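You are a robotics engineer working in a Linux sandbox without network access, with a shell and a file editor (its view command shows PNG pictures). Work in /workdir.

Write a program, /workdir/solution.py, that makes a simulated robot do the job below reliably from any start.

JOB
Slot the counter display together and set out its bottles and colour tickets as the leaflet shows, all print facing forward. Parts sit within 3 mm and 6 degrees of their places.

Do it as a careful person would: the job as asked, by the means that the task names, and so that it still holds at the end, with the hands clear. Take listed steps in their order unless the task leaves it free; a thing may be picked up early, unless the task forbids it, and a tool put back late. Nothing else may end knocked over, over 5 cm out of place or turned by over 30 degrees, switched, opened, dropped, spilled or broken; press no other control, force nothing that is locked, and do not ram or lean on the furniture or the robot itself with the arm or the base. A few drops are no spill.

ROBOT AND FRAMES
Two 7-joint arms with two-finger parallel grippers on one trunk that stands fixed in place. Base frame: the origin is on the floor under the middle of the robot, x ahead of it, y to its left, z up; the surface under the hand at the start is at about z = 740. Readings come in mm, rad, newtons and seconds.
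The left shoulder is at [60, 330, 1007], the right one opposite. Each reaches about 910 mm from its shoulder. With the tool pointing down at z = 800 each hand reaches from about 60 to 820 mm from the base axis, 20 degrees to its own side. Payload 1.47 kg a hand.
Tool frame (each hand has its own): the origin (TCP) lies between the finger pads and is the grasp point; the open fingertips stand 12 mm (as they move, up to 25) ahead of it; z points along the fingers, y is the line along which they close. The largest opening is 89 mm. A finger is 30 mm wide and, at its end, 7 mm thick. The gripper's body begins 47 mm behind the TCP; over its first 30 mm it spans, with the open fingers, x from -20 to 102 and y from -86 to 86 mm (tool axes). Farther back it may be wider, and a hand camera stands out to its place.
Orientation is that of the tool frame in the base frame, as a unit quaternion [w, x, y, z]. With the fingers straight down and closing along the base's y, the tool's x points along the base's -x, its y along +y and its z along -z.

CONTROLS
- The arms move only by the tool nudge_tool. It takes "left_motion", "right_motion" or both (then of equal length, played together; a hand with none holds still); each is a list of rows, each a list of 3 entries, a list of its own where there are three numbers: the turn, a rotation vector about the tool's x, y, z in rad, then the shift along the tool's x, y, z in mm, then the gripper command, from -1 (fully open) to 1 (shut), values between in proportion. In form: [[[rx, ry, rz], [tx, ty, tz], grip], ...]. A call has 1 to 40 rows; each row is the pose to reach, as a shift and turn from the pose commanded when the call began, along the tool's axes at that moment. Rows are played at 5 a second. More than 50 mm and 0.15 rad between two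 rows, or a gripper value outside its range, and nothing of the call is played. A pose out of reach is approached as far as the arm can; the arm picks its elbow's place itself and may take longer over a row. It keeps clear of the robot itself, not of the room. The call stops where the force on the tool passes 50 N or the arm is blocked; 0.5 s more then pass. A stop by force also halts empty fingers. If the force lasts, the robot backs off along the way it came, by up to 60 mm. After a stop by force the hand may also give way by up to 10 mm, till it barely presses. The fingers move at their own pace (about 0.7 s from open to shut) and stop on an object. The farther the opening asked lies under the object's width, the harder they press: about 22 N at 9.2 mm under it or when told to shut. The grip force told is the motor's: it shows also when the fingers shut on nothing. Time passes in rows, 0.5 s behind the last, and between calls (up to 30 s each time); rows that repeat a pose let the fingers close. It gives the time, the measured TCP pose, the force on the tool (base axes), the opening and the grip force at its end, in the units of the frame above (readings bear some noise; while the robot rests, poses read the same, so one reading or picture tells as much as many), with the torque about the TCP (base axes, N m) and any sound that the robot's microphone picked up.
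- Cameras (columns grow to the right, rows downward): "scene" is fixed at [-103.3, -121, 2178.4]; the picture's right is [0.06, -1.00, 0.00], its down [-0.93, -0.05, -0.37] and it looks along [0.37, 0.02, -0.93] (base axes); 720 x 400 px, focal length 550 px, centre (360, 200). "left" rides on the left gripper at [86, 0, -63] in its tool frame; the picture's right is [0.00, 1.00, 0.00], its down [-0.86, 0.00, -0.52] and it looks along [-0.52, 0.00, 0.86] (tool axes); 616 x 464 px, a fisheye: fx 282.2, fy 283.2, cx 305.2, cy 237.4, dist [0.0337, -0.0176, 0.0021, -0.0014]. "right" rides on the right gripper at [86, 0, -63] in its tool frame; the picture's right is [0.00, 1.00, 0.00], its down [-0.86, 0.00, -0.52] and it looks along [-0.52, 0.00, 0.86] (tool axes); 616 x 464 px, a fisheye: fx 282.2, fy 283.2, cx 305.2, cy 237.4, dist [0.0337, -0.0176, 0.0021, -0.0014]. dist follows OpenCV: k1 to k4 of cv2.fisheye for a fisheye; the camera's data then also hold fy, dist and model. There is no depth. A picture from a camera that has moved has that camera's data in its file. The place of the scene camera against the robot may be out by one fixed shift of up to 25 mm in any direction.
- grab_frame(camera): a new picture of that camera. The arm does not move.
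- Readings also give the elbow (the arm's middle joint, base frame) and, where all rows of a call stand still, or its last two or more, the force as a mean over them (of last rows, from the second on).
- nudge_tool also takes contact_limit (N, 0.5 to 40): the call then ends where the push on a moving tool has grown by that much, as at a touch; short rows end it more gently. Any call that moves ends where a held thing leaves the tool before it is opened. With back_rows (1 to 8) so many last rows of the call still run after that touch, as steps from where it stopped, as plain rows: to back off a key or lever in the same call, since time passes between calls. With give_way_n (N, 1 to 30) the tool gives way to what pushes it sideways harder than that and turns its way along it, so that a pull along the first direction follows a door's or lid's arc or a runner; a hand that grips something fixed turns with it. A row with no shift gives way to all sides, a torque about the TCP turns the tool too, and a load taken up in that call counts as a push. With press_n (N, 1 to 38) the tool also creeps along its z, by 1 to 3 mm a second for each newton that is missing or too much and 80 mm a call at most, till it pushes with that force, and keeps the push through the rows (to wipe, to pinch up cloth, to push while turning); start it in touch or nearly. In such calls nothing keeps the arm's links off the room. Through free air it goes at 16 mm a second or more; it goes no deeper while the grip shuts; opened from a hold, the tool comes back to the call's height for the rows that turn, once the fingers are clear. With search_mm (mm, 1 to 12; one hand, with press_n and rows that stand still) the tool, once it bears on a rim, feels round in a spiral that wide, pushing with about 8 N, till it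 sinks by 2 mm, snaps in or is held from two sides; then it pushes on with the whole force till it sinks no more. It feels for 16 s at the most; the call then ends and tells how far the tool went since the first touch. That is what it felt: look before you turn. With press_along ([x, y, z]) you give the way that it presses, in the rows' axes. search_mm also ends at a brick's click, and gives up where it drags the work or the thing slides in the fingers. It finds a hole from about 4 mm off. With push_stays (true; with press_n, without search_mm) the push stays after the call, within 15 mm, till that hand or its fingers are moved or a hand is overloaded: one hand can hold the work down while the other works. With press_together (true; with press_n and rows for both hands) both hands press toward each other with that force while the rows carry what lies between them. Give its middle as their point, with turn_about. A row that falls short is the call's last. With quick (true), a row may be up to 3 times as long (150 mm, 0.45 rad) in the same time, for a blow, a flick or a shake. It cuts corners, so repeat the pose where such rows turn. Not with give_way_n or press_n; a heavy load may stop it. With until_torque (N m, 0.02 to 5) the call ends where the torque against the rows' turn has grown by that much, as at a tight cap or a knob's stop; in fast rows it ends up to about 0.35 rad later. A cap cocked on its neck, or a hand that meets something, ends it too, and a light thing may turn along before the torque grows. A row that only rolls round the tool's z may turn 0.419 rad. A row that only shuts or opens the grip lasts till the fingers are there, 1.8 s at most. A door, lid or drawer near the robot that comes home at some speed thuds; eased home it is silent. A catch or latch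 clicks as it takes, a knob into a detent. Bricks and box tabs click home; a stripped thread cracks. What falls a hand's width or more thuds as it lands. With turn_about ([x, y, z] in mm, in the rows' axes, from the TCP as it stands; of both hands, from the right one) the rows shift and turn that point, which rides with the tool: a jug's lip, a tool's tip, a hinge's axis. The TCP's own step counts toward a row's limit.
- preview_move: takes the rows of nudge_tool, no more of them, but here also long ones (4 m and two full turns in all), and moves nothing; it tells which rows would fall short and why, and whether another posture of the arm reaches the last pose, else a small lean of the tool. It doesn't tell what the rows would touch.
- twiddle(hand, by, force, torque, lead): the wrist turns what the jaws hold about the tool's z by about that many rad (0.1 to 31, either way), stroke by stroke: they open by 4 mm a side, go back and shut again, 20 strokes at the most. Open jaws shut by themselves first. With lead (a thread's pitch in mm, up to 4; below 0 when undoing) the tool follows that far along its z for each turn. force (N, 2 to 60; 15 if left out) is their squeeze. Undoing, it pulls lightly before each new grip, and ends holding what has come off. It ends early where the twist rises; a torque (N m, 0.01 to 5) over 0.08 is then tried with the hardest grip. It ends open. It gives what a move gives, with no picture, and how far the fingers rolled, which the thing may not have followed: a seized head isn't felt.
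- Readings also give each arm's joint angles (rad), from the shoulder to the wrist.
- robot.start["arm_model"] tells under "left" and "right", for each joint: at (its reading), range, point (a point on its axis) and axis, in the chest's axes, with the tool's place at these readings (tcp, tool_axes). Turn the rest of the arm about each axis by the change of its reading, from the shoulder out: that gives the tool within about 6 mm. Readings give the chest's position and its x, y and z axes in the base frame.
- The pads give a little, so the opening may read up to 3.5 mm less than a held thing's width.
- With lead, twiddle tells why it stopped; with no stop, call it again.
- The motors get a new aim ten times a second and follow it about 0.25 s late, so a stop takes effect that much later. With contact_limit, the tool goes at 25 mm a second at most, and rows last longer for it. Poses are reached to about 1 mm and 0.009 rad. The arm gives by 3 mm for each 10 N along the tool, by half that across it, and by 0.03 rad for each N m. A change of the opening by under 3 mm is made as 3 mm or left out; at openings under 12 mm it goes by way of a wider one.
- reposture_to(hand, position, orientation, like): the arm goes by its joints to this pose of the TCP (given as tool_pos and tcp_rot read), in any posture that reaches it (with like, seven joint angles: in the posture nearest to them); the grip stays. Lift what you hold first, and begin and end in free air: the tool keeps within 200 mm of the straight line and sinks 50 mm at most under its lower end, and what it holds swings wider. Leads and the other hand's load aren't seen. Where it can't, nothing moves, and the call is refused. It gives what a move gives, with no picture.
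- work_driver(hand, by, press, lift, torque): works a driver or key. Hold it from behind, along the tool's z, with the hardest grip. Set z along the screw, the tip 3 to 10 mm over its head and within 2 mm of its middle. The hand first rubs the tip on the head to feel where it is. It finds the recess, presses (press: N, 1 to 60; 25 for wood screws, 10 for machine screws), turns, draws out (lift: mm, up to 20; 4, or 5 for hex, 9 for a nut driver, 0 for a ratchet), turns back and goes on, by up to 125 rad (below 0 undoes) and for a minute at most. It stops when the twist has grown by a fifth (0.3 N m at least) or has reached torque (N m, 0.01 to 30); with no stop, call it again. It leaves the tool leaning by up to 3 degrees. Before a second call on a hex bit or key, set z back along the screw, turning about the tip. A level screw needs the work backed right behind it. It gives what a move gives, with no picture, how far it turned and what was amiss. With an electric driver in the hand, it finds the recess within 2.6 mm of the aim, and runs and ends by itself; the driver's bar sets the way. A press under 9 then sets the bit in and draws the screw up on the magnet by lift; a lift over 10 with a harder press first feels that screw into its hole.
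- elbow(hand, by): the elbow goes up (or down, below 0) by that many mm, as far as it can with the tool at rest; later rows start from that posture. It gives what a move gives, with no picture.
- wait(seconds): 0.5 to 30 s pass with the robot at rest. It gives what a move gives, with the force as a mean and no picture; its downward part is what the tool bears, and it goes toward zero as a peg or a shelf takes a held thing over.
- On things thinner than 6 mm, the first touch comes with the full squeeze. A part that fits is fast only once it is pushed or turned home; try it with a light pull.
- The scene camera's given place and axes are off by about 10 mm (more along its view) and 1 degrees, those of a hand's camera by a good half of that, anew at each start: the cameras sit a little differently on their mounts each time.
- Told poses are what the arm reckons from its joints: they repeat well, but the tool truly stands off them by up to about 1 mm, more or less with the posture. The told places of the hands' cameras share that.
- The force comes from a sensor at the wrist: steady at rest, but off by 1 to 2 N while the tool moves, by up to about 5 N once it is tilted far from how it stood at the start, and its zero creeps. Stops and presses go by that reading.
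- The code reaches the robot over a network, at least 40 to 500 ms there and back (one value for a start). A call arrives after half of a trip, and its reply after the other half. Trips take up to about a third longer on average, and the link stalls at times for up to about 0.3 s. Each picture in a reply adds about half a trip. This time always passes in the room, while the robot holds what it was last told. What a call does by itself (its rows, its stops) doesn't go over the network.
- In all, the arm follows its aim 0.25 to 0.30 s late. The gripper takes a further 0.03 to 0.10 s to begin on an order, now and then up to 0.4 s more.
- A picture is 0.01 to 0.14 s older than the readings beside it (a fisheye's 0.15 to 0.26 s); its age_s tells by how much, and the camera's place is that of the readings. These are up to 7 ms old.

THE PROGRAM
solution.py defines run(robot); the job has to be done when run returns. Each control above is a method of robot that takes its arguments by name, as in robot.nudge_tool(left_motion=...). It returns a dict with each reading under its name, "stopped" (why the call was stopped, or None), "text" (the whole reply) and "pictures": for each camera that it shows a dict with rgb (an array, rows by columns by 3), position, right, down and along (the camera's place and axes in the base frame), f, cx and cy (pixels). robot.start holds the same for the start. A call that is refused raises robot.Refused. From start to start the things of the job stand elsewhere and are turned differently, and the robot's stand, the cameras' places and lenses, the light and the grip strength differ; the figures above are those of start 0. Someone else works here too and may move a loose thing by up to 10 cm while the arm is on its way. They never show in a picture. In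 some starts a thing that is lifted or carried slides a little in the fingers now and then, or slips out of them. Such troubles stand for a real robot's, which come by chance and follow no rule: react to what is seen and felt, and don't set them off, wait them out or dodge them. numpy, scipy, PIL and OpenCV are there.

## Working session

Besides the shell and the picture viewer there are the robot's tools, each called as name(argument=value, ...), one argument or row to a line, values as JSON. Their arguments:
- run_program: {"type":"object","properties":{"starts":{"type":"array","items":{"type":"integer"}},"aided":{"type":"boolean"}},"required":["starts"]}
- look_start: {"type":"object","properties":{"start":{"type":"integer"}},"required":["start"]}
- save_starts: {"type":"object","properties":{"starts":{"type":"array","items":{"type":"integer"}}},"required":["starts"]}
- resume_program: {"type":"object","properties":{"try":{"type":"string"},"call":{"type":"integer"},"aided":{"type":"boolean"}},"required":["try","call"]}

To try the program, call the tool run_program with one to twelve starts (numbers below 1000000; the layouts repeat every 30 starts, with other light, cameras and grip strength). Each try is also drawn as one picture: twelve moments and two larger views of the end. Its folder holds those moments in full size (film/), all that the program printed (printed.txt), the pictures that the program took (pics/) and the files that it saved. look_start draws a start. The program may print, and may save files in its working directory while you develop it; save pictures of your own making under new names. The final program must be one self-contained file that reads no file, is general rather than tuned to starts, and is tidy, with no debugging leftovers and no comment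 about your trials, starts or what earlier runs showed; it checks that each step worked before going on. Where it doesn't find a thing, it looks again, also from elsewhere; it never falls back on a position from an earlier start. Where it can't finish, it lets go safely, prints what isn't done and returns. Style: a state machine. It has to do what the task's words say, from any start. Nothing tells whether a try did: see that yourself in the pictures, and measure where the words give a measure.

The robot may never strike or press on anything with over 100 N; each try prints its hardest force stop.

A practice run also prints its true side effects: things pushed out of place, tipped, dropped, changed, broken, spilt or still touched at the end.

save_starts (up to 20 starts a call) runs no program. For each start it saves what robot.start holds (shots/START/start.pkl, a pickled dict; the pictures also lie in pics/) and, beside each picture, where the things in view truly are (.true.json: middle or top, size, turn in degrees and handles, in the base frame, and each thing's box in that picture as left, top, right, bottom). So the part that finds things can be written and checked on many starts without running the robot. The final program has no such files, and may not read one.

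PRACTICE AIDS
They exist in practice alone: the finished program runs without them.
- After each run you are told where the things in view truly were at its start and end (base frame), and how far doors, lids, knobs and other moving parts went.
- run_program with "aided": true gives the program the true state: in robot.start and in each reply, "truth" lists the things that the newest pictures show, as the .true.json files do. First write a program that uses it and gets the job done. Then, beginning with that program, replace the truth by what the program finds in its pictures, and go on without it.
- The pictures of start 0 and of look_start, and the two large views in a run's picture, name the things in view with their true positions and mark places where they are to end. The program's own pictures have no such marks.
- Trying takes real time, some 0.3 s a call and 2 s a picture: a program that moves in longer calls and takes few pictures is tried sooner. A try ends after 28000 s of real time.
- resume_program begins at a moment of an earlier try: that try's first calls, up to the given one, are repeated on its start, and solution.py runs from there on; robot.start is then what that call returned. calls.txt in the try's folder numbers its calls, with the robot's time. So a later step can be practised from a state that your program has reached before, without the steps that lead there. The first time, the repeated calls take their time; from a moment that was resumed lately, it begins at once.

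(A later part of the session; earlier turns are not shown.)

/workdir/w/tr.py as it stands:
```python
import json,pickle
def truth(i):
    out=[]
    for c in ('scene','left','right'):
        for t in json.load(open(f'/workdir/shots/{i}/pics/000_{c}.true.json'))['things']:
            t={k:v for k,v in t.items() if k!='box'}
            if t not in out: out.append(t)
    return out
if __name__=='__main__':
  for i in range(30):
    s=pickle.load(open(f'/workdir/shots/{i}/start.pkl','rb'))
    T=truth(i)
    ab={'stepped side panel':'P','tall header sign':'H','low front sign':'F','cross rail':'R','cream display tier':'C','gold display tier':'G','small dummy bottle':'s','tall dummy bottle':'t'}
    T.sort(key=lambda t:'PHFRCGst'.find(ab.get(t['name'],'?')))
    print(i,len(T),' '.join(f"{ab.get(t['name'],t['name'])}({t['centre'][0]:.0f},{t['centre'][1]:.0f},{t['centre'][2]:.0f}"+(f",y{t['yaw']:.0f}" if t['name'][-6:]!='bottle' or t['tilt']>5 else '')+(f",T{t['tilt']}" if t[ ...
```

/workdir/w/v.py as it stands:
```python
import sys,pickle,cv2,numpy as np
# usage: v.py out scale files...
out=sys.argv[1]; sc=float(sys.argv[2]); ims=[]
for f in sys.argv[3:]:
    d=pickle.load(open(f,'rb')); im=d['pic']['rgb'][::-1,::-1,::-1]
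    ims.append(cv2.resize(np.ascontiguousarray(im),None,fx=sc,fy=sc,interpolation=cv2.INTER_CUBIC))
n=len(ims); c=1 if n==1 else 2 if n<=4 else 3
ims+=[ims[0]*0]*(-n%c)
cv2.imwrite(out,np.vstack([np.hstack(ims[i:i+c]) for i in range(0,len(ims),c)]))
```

View /workdir/w/a.png

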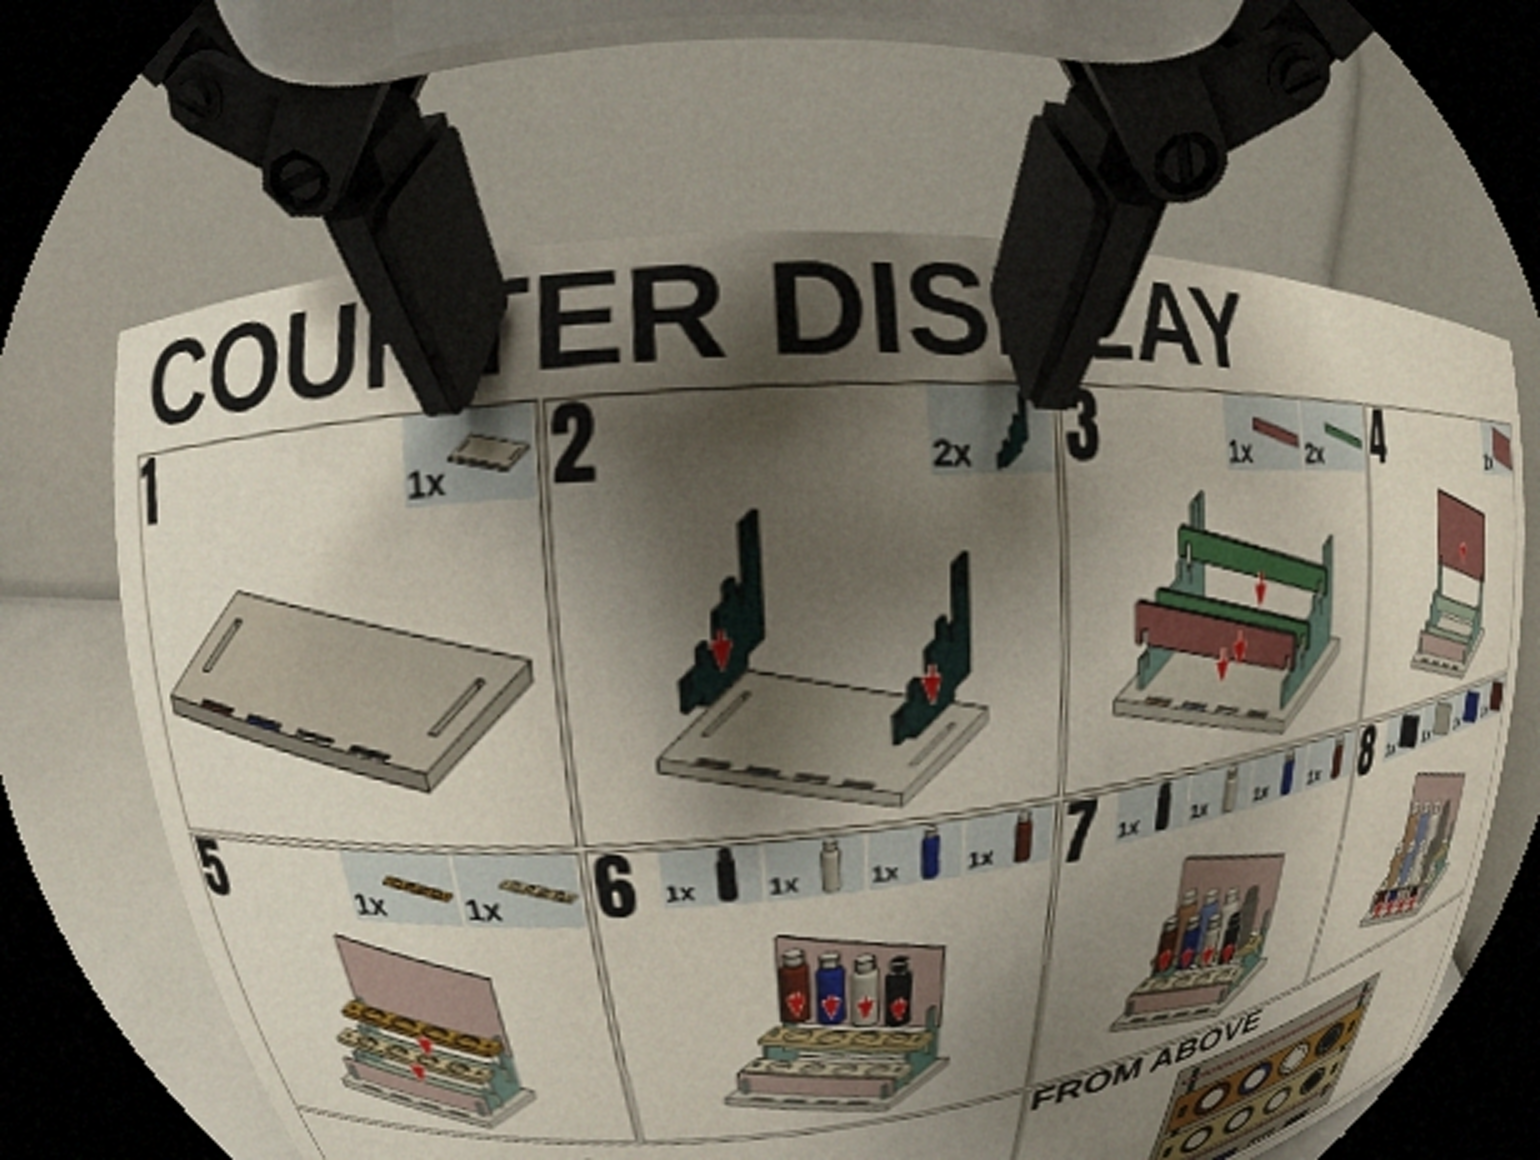

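```bash
cd /workdir/runs/003_start0; python3 ../../w/v.py ../../w/a.png 1.6 base0.pkl tick0.pkl tier0.pkl rail0.pkl;  python3 ../../w/v.py ../../w/b.png 1.6 leaf0.pkl leaf2.pkl r3.pkl panel0.pkl
```

```text
(no output)
```

View /workdir/w/a.png

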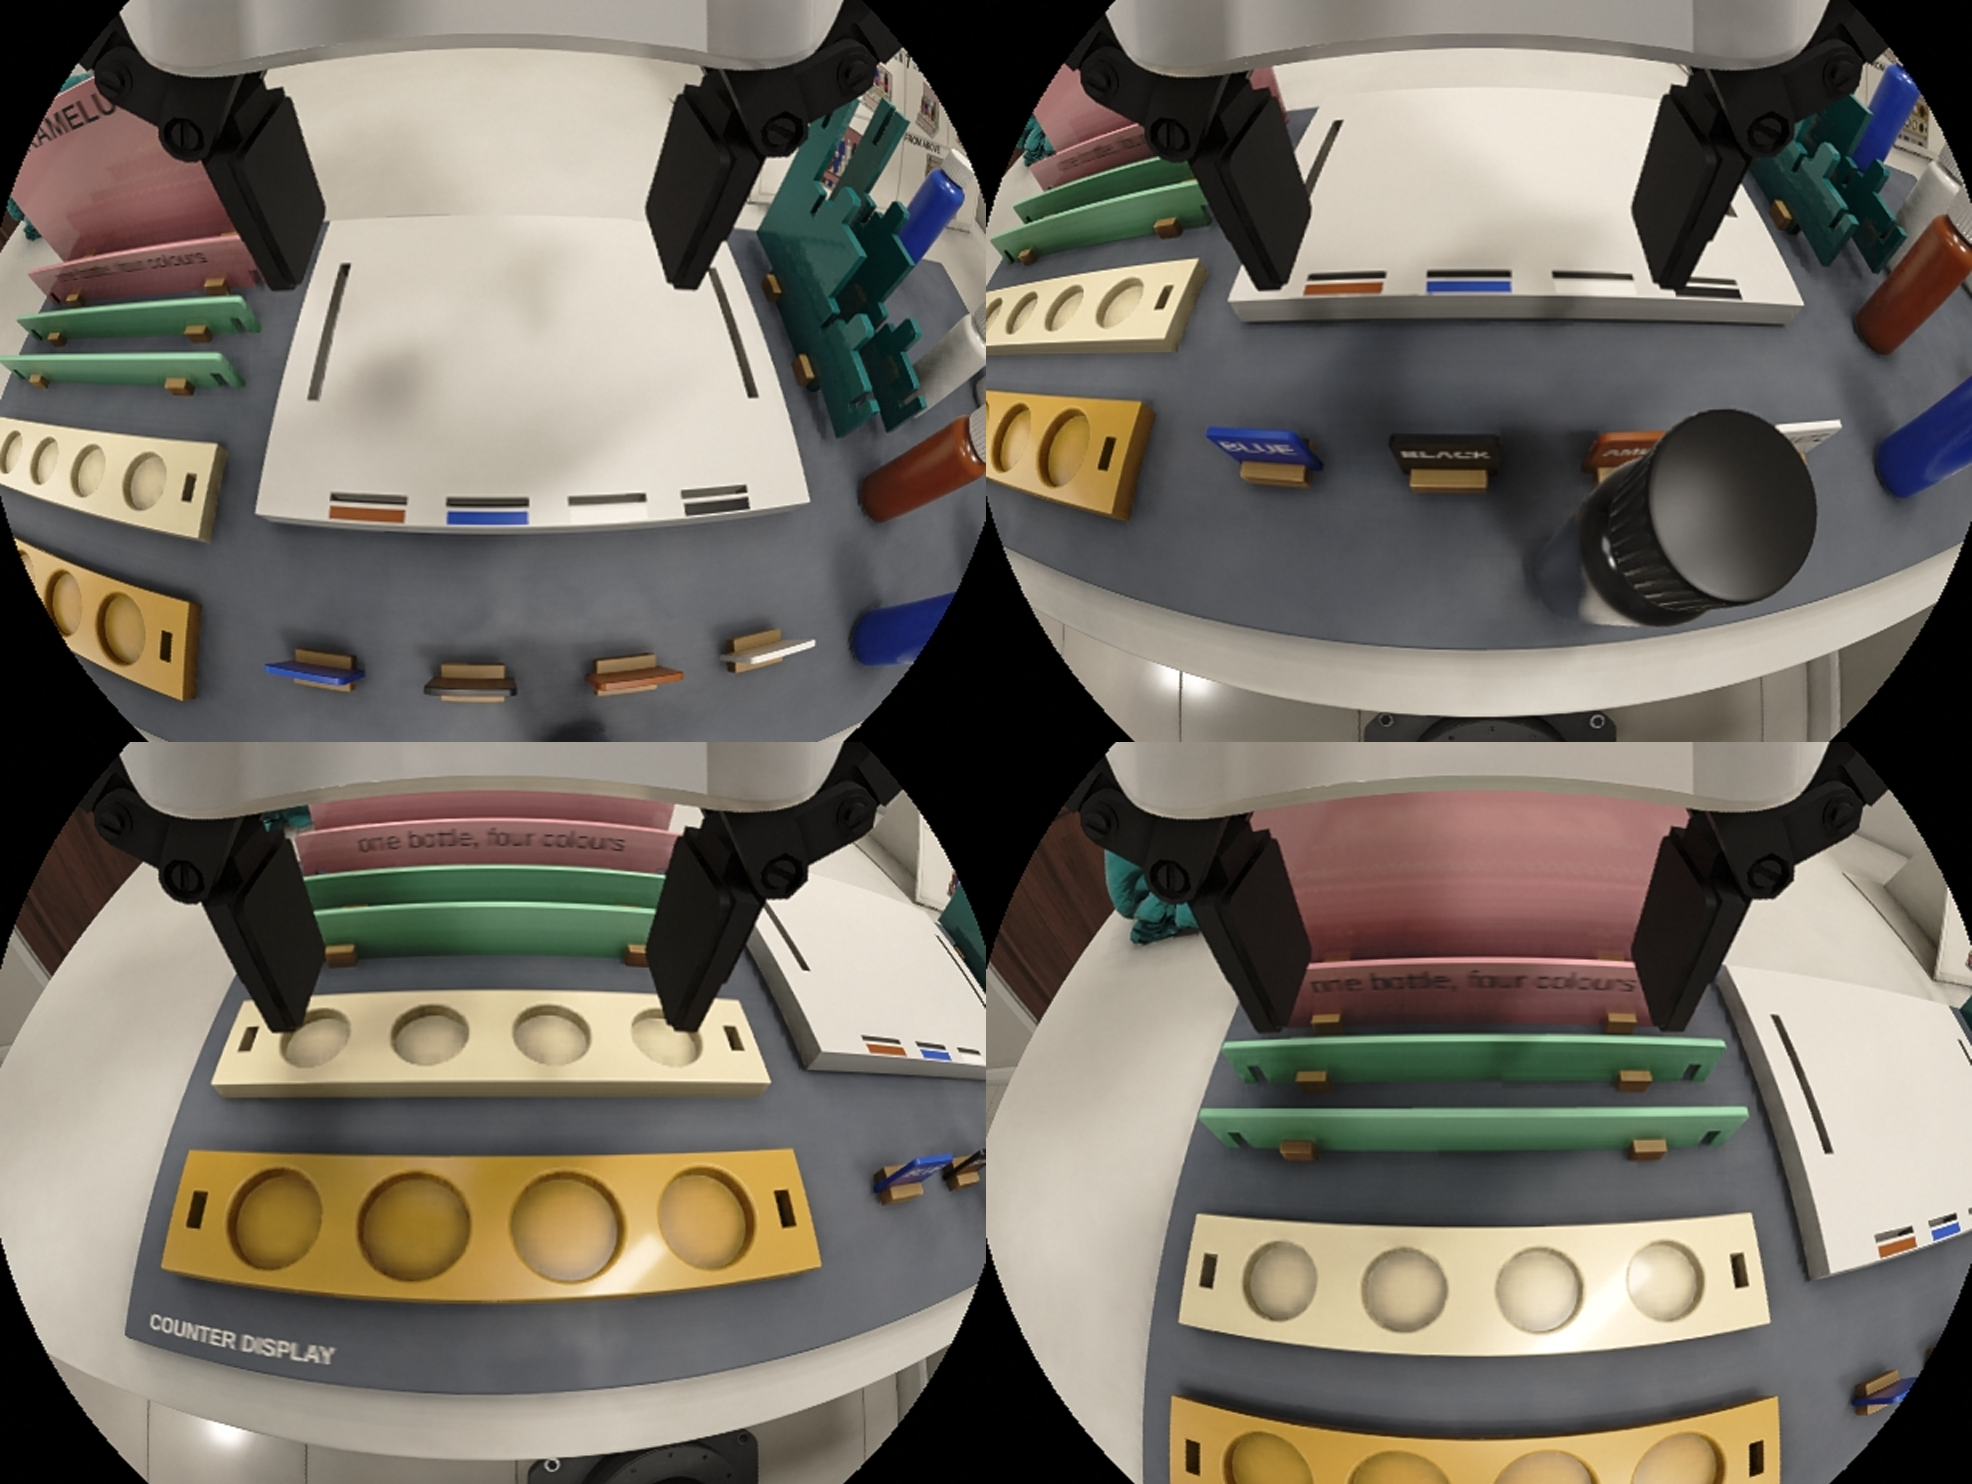

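View /workdir/w/b.png

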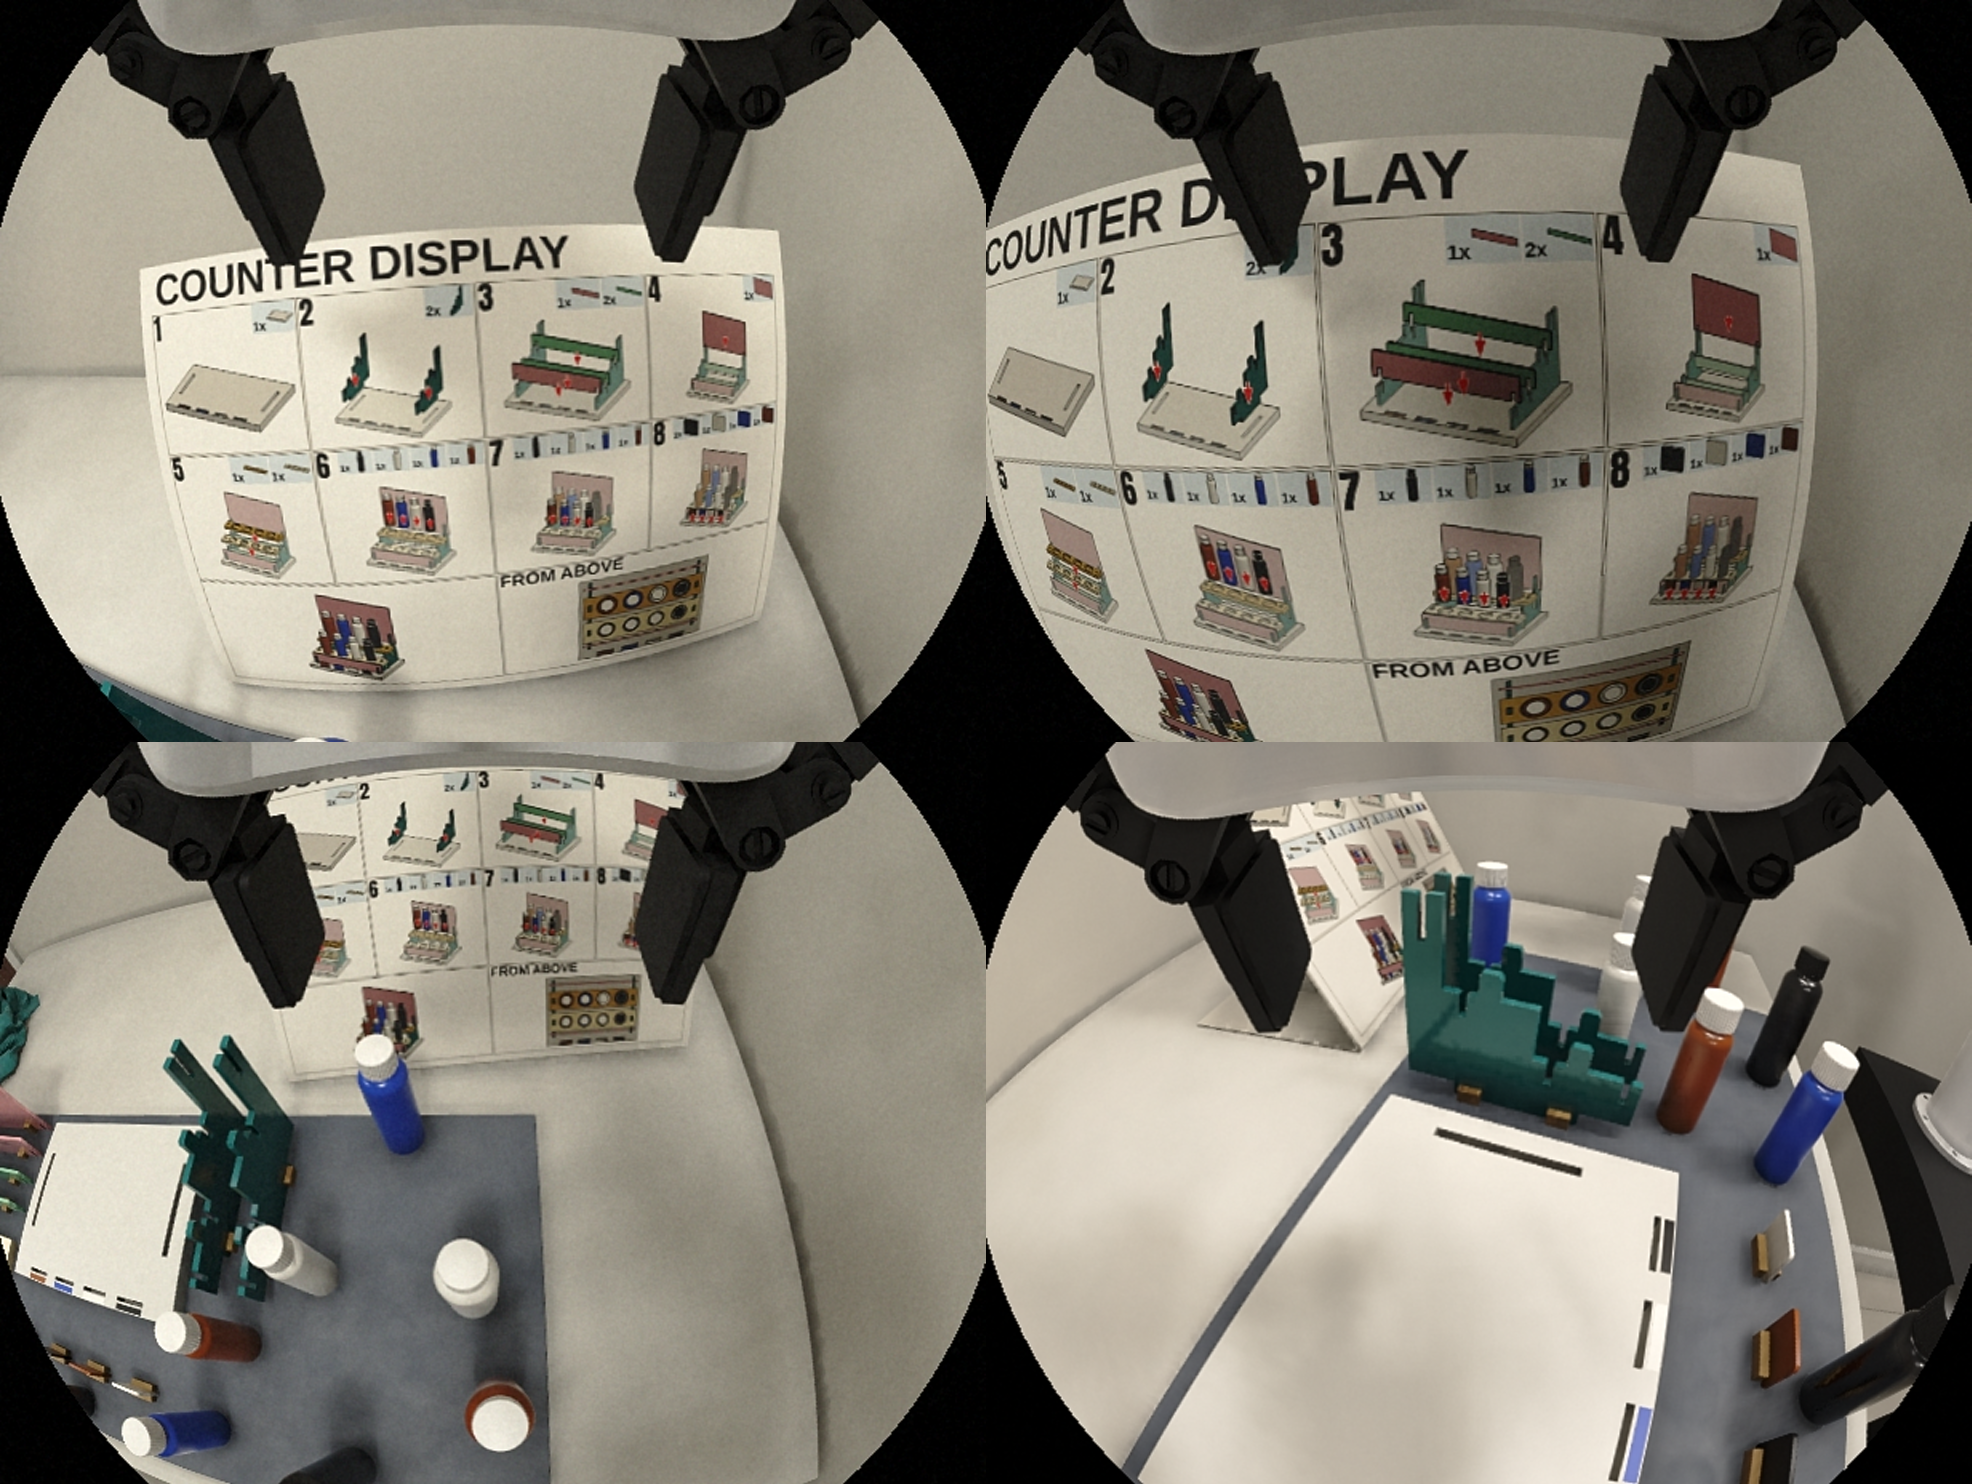

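```bash
cd /workdir
cat > w/lib0.py <<'E'
import numpy as np, pickle, cv2
from scipy.spatial.transform import Rotation as Rot
def q2R(q): return Rot.from_quat([q[1],q[2],q[3],q[0]]).as_matrix()
DOWN=np.diag([-1.,1,-1])
def Rz(d): return Rot.from_euler('z',d,degrees=True).as_matrix()
def Ry(d): return Rot.from_euler('y',d,degrees=True).as_matrix()
def Rx(d): return Rot.from_euler('x',d,degrees=True).as_matrix()
CAMP=np.array([86,0,-63.])
def G(op): return float(np.clip(1-2*op/89,-1,1))
class B:
    def __init__(s,robot):
        s.r=robot; s.last=robot.start; s.g={'left':-1,'right':-1}; s.n=0
        s.cmd={h:s.pose(h) for h in s.g}
    def pose(s,h): return np.array(s.last[h+'_tool_pos']),q2R(s.last[h+'_tcp_rot'])
    def move(s,h,p=None,R=None,g=None,step=45,hold=0,**kw):
        p0,R0=s.cmd[h]; p=p0 if p is None else np.array(p,float)
        if R is None: R=R0
        if g is not None: s.g[h]=g
        d=R0.T@(p-p0); w=Rot.from_matrix(R0.T@R).as_rotvec()
        n=int(max(1,np.ceil(np.linalg.norm(d)/step),np.ceil(np.linalg.norm(w)/0.14)))
        rows=[[list(w*k/n),list(d*k/n),s.g[h]] for k in range(1,n+1)]
        rows+=[rows[-1]]*hold
        s.last=s.r.nudge_tool(**{h+'_motion':rows},**kw)
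        p1,R1=s.pose(h); s.cmd[h]=(p,R)
        if s.last['stopped'] or np.linalg.norm(p1-p)>8 or Rot.from_matrix(R1.T@R).magnitude()>.05: s.cmd[h]=(p1,R1)
        s.show(h); return s.last
    def show(s,h):
        p,R=s.cmd[h];p1,R1=s.pose(h)
        print(s.last['clock'],h,np.round(p,1),'err',np.round(p1-p,1),'rot',np.round(Rot.from_matrix(R1@R.T).as_rotvec()*1000).astype(int),s.last['stopped'],'F',s.last[h+'_wrist_force'],'T',s.last[h+'_ft_torque'],'op',s.last[h+'_opening'],s.last[h+'_finger_force'],'j7',s.last[h+'_joint angles'][6])
    def wait(s,h,t=.5): s.last=s.r.wait(seconds=t); s.show(h)
    def shot(s,h,name):
        r=s.r.grab_frame(camera=h)
        pickle.dump({'pic':r['pictures'][h],'truth':r.get('truth'),'pose':s.pose(h) if h!='scene' else None,'last':{k:v for k,v in s.last.items() if k not in('pictures','truth')}},open(f'{name}.pkl','wb'))
        return r
    def look(s,h,cam,R,name):
        s.move(h,np.array(cam)-R@CAMP,R); s.wait(h); return s.shot(h,name)
E
cat w/lib0.py > solution.py; cat >> solution.py <<'E'
def run(robot):
    b=B(robot)
    b.move('right',[400,-400,1100],DOWN)
    b.move('left',[480,100,1050],DOWN); b.wait('left'); b.wait('left',2)
    for d in ([.3,0,0],[.6,0,0],[1,0,0],[1.5,0,0],[1,0,0],[.5,0,0],[0,0,0],[-.5,0,0],[0,.5,0],[0,1,0],[0,0,0],[0,0,-.5],[0,0,-1],[0,0,0]):
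        b.move('left',np.array([480,100,1050])+d)
    b.look('left',[440,20,1000],DOWN,'L0')
    b.look('left',[500,20,960],Ry(25)@DOWN,'L1')
    b.look('left',[520,-20,970],Rz(45)@Ry(15)@DOWN,'L2')
    b.look('left',[520,-60,980],Rz(90)@DOWN,'L3')
    b.look('left',[620,20,980],Rz(170)@DOWN,'L4')
    b.look('left',[530,130,900],Rz(265)@DOWN,'L5')
    b.look('left',[550,0,870],Rz(270)@Ry(-10)@DOWN,'L6')
    b.look('left',[620,20,980],Rz(170)@DOWN,'L7')
    b.look('left',[480,150,1000],Rz(90)@DOWN,'L8')
    b.look('left',[400,285,930],Rz(0)@Ry(10)@DOWN,'L9')
    b.move('left',[400,350,1100],DOWN)
    b.look('right',[440,20,1000],DOWN,'R0')
    b.look('right',[500,20,960],Ry(25)@DOWN,'R1')
    b.look('right',[520,60,970],Rz(-45)@Ry(15)@DOWN,'R2')
    b.look('right',[520,100,980],Rz(-90)@DOWN,'R3')
    b.look('right',[550,10,880],Rz(-90)@Ry(-10)@DOWN,'R4')
    b.look('right',[520,100,980],Rz(-90)@DOWN,'R5')
    b.look('right',[620,20,980],Rz(-170)@DOWN,'R6')
E
```

```text
(no output)
```

run_program(
  starts=[0],
)

```text
start 0: the program ran to its end; ended at 86 s after 70 calls; force stops 0; side effects: none; picture: runs/004_start0/film.png
truly, at the start (base frame, mm): stepped side panel middle [552.0, -175.0, 819.0], turned -90.0 degrees; stepped side panel middle [552.0, -221.0, 819.0], turned -90.0 degrees; tall header sign middle [625.0, 285.0, 828.0], turned -90.0 degrees; low front sign middle [590.0, 285.0, 770.0], turned -90.0 degrees; cross rail middle [552.0, 285.0, 764.0], turned -90.0 degrees; cross rail middle [514.0, 285.0, 764.0], turned -90.0 degrees; cream display tier middle [448.0, 285.0, 754.0], turned -90.0 degrees; small dummy bottle middle [436.0, -205.0, 800.0], turned 144.0 degrees; small dummy bottle middle [358.0, -181.0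, 800.0], turned -90.0 degrees; small dummy bottle middle [499.0, -267.0, 800.0], turned 12.0 degrees; small dummy bottle middle [334.0, -17.0, 800.0], turned 128.0 degrees; gold display tier middle [366.0, 285.0, 754.0], turned -90.0 degrees; tall dummy bottle middle [409.0, -408.0, 812.0], turned -12.0 degrees; tall dummy bottle middle [626.0, -328.0, 812.0], turned -16.0 degrees; tall dummy bottle middle [490.0, -390.0, 812.0], turned 96.0 degrees; tall dummy bottle middle [348.0, -301.0, 812.0], turned -115.0 degrees
truly, at the end (base frame, mm): stepped side panel middle [552.0, -175.0, 819.0], turned -90.0 degrees; stepped side panel middle [552.0, -221.0, 819.0], turned -90.0 degrees; tall header sign middle [625.0, 285.0, 828.0], turned -90.0 degrees; low front sign middle [590.0, 285.0, 770.0], turned -90.0 degrees; cross rail middle [552.0, 285.0, 764.0], turned -90.0 degrees; cross rail middle [514.0, 285.0, 764.0], turned -90.0 degrees; cream display tier middle [448.0, 285.0, 754.0], turned -90.0 degrees; small dummy bottle middle [436.0, -205.0, 800.0], turned 144.0 degrees; small dummy bottle middle [358.0, -181.0, 800.0], turned -90.0 degrees; small dummy bottle middle [499.0, -267.0, 800.0], turned 12.0 degrees; small dummy bottle middle [334.0, -17.0, 800.0], turned 128.0 degrees; gold display tier middle [366.0, 285.0, 754.0], turned -90.0 degrees; tall dummy bottle middle [409.0, -408.0, 812.0], turned -12.0 degrees; tall dummy bottle middle [626.0, -328.0, 812.0], turned -16.0 degrees; tall dummy bottle middle [490.0, -390.0, 812.0], turned 96.0 degrees; tall dummy bottle middle [348.0, -301.0, 812.0], turned -115.0 degrees
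36. 937.] err [ 0.2 -0.1  0.2] rot [ 1 -4 -3] None F [-0.1, 0.5, 0.1] T [-0.07, -0.01, 0.01] op 88.8 0.1 j7 -1.347
52.7 left [480. 236. 937.] err [ 0.1 -0.1  0.2] rot [ 4 -1  0] None F [0.2, 0.3, 0.2] T [-0.04, 0.02, 0.01] op 88.8 0.2 j7 -1.344
56.1 left [473.8 285.  853. ] err [ 0.  -0.1  0.3] rot [-2  0 -4] None F [-0.2, 0.4, 0.4] T [-0.05, -0.05, 0.02] op 88.8 0.1 j7 -3.067
57.2 left [473.8 285.  853. ] err [-0.2  0.1  0.3] rot [-2  0 -2] None F [0.1, 0.1, 0.2] T [-0.03, 0.0, 0.01] op 88.8 0.1 j7 -3.065
60.8 left [ 400.  350. 1100.] err [ 0.1 -0.7  0.3] rot [ 2  4 -2] None F [0.1, 0.3, -0.1] T [-0.05, 0.02, 0.0] op 88.8 0.0 j7 -3.044
64.5 right [526.  20. 937.] err [-0.3 -0.6 -0.3] rot [ 0 -2  0] None F [0.1, 0.0, 0.0] T [0.01, 0.03, 0.01] op 88.8 0.1 j7 -2.824
65.6 right [526.  20. 937.] err [-0.3 -0.6 -0.3] rot [ 0 -2  0] None F [0.0, 0.2, 0.0] T [-0.01, 0.01, 0.0] op 88.8 0.1 j7 -2.824
68.2 right [551.3  20.  866.6] err [-0.9  0.2  0. ] rot [ 2 -3  2] None F [0.5, 0.0, -0.1] T [-0.01, 0.08, 0.0] op 88.8 0.0 j7 -2.826
69.3 right [551.3  20.  866.6] err [-0.8  0.1  0.1] rot [ 2 -3  2] None F [0.4, 0.3, -0.1] T [-0.05, 0.07, 0.02] op 88.8 0.1 j7 -2.826
72.3 right [567.2  12.8 886.9] err [-0.5 -0.1 -0.6] rot [0 1 1] None F [0.0, -0.3, -0.3] T [0.05, 0.02, -0.01] op 88.8 0.0 j7 -2.255
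73.4 right [567.2  12.8 886.9] err [-0.5 -0.1 -0.5] rot [0 1 1] None F [0.0, 0.0, -0.3] T [0.01, 0.02, 0.0] op 88.8 0.1 j7 -2.255
75.5 right [520.  14. 917.] err [ 0.2  0.  -0.3] rot [ 1 -4 -3] None F [0.1, -0.4, -0.1] T [0.05, 0.02, -0.01] op 88.8 0.1 j7 -1.381
76.7 right [520.  14. 917.] err [ 0.2  0.4 -0.4] rot [ 1 -1  3] None F [-0.2, 0.0, -0.1] T [0.0, -0.02, 0.0] op 88.8 0.0 j7 -1.384
78.2 right [550.  -85.6 832.9] err [-0.1  0.1 -1.1] rot [-1  3  0] None F [-0.2, 0.7, -0.4] T [-0.1, -0.01, 0.01] op 88.8 0.0 j7 -1.525
79.4 right [550.  -85.6 832.9] err [ 0.  0. -1.] rot [-3  1  0] None F [-0.4, 0.3, -0.2] T [-0.05, -0.05, 0.01] op 88.8 0.0 j7 -1.525
80.9 right [520.  14. 917.] err [-0.6 -0.4 -0.3] rot [-3  3 -3] None F [0.1, 0.0, -0.3] T [0.0, 0.03, 0.01] op 88.8 0.1 j7 -1.382
82.0 right [520.  14. 917.] err [-0.3  0.  -0.6] rot [-1  4 -3] None F [-0.1, -0.1, 0.1] T [0.02, -0.01, 0.0] op 88.8 0.0 j7 -1.382
85.0 right [535.3   5.1 917. ] err [-0.1 -0.2 -0.5] rot [ 0  2 -2] None F [-0.6, 0.0, -0.1] T [0.01, -0.1, 0.0] op 88.8 0.1 j7 -0.101
86.1 right [535.3   5.1 917. ] err [-0.1  0.1 -1. ] rot [0 2 0] None F [-0.3, 0.1, -0.1] T [-0.01, -0.04, 0.0] op 88.8 0.0 j7 -0.103
```

```bash
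cd /workdir/runs/004_start0; head -32 printed.txt | cut -c1-150; python3 ../../w/v.py ../../w/a.png 1.05 L{1,2,3,4,5,6,9}.pkl R{2,4}.pkl
```

```text
2.5 right [ 400. -400. 1100.] err [ 0.2  0.1 -0.5] rot [ 0 -2  0] None F [0.1, 0.2, 0.1] T [-0.02, 0.01, 0.0] op 88.8 0.1 j7 -2.717
3.4 left [ 480.  100. 1050.] err [-0.4  0.  -1. ] rot [0 0 2] None F [0.2, 0.1, 0.2] T [0.0, 0.03, 0.0] op 88.8 0.0 j7 -2.641
4.5 left [ 480.  100. 1050.] err [-0.2 -0.4 -0.6] rot [0 0 2] None F [-0.1, 0.0, 0.2] T [0.0, -0.01, 0.0] op 88.8 0.1 j7 -2.639
7.2 left [ 480.  100. 1050.] err [-0.2 -0.4 -0.6] rot [0 0 2] None F [-0.1, 0.2, 0.3] T [-0.03, -0.02, 0.0] op 88.8 0.1 j7 -2.639
8.1 left [ 480.3  100.  1050. ] err [-0.5 -0.4 -0.6] rot [0 0 2] None F [0.0, 0.3, 0.2] T [-0.04, 0.0, 0.0] op 88.8 0.1 j7 -2.639
9.0 left [ 480.6  100.  1050. ] err [ 0.  -0.4 -0.2] rot [0 0 2] None F [0.0, 0.0, 0.2] T [0.0, 0.0, 0.0] op 88.8 0.1 j7 -2.639
9.9 left [ 481.  100. 1050.] err [-0.4 -0.4 -0.2] rot [0 0 2] None F [-0.1, 0.1, 0.2] T [-0.02, -0.02, 0.0] op 88.8 0.1 j7 -2.639
10.8 left [ 481.5  100.  1050. ] err [ 0.3 -0.1 -0.6] rot [0 0 2] None F [-0.1, 0.0, 0.3] T [0.0, -0.02, 0.0] op 88.8 0.1 j7 -2.641
11.7 left [ 481.  100. 1050.] err [-0.1 -0.2 -0.2] rot [0 0 2] None F [-0.2, 0.0, 0.1] T [-0.01, -0.03, 0.01] op 88.8 0.0 j7 -2.639
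12.6 left [ 480.5  100.  1050. ] err [ 0.4 -0.2 -0.3] rot [0 0 2] None F [-0.1, -0.1, 0.1] T [0.01, -0.02, 0.01] op 88.8 0.0 j7 -2.639
13.5 left [ 480.  100. 1050.] err [-0.3 -0.1 -0.2] rot [0 0 2] None F [-0.2, 0.1, 0.2] T [-0.01, -0.03, 0.01] op 88.8 0.1 j7 -2.639
14.4 left [ 479.5  100.  1050. ] err [ 0.2 -0.1 -0.2] rot [0 0 2] None F [0.1, 0.3, 0.2] T [-0.04, 0.02, 0.01] op 88.8 0.0 j7 -2.639
15.3 left [ 480.   100.5 1050. ] err [-0.3 -0.6 -0.2] rot [0 0 2] None F [0.0, 0.1, 0.1] T [-0.01, -0.01, 0.01] op 88.8 0.1 j7 -2.639
16.2 left [ 480.  101. 1050.] err [-0.3 -0.1 -0.3] rot [0 0 2] None F [-0.2, 0.1, 0.3] T [-0.01, -0.03, 0.01] op 88.8 0.1 j7 -2.642
17.1 left [ 480.  100. 1050.] err [-0.4 -0.3 -0.3] rot [0 0 0] None F [-0.1, -0.1, 0.3] T [0.02, -0.02, 0.01] op 88.8 0.1 j7 -2.639
18.0 left [ 480.   100.  1049.5] err [-0.4 -0.1  0.2] rot [0 0 2] None F [-0.2, 0.0, 0.4] T [-0.01, -0.04, 0.0] op 88.8 0.1 j7 -2.639
18.9 left [ 480.  100. 1049.] err [-0.5 -0.3 -0.1] rot [0 0 2] None F [-0.1, 0.0, 0.0] T [-0.01, -0.02, 0.0] op 88.8 0.1 j7 -2.639
19.9 left [ 480.  100. 1050.] err [-0.3 -0.2 -0.4] rot [0 0 2] None F [0.2, 0.0, 0.3] T [0.0, 0.03, 0.0] op 88.8 0.1 j7 -2.641
21.5 left [526.  20. 937.] err [-0.9 -0.2 -0.6] rot [2 2 0] None F [0.0, 0.0, 0.1] T [0.0, 0.0, 0.01] op 88.8 0.1 j7 -2.447
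22.6 left [526.  20. 937.] err [ 0.1 -0.1 -0.7] rot [0 0 2] None F [-0.1, -0.1, 0.3] T [0.02, -0.01, 0.01] op 88.8 0.0 j7 -2.447
24.5 left [551.3  20.  866.6] err [-0.4 -0.6 -0.2] rot [ 2 -1  0] None F [-0.3, 0.2, 0.5] T [-0.02, -0.07, 0.02] op 88.8 0.0 j7 -2.548
25.7 left [551.3  20.  866.6] err [-0.3 -0.4  0.1] rot [ 2 -1  2] None F [0.2, 0.2, 0.5] T [-0.03, -0.01, 0.01] op 88.8 0.1 j7 -2.548
27.8 left [567.2  27.2 886.9] err [-0.3  0.2 -0.5] rot [ 0 -1 -1] None F [0.1, 0.2, 0.2] T [-0.02, 0.0, 0.01] op 88.8 0.1 j7 -1.915
28.9 left [567.2  27.2 886.9] err [-0.1 -0.  -0.2] rot [ 1 -3 -3] None F [0.0, 0.2, 0.2] T [-0.03, 0.0, 0.01] op 88.8 0.1 j7 -1.916
31.2 left [520.  26. 917.] err [-0.5  0.3  0. ] rot [ 0 -3 -3] None F [0.1, -0.2, 0.1] T [0.03, 0.02, 0.01] op 88.8 0.0 j7 -0.946
32.4 left [520.  26. 917.] err [-0.3  0.2  0. ] rot [ 0 -3 -6] None F [0.1, 0.0, 0.2] T [0.01, 0.02, 0.01] op 88.8 0.0 j7 -0.948
35.3 left [535.3  34.9 917. ] err [-0.2 -0.5  0.1] rot [-2  2  4] None F [0.1, 0.3, -0.2] T [-0.05, 0.0, 0.01] op 88.8 0.0 j7 0.384
36.4 left [535.3  34.9 917. ] err [-0.5 -0.4  0.1] rot [-2  2  2] None F [0.0, 0.0, 0.0] T [0.0, -0.01, 0.0] op 88.8 0.0 j7 0.382
39.8 left [522.5  44.3 837. ] err [-0.2 -0.1  0. ] rot [ 0  0 -2] None F [-0.1, 0.6, 0.3] T [-0.09, -0.02, 0.01] op 88.8 0.0 j7 1.941
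40.9 left [522.5  44.3 837. ] err [-0.5 -0.2 -0.2] rot [ 0  0 -2] None F [-0.1, 0.3, 0.2] T [-0.04, -0.02, 0.01] op 88.8 0.0 j7 1.941
42.7 left [550.  -95.6 822.9] err [-0.7 -0.7  0. ] rot [ 5  0 -1] None F [0.0, 0.5, -0.1] T [-0.09, 0.01, 0.0] op 88.8 0.0 j7 2.063
43.9 left [550.  -95.6 822.9] err [-0.5 -0.4  0.1] rot [ 0  1 -2] None F [0.1, 0.4, 0.3] T [-0.06, 0.02, 0.01] op 88.8 0.1 j7 2.059
```

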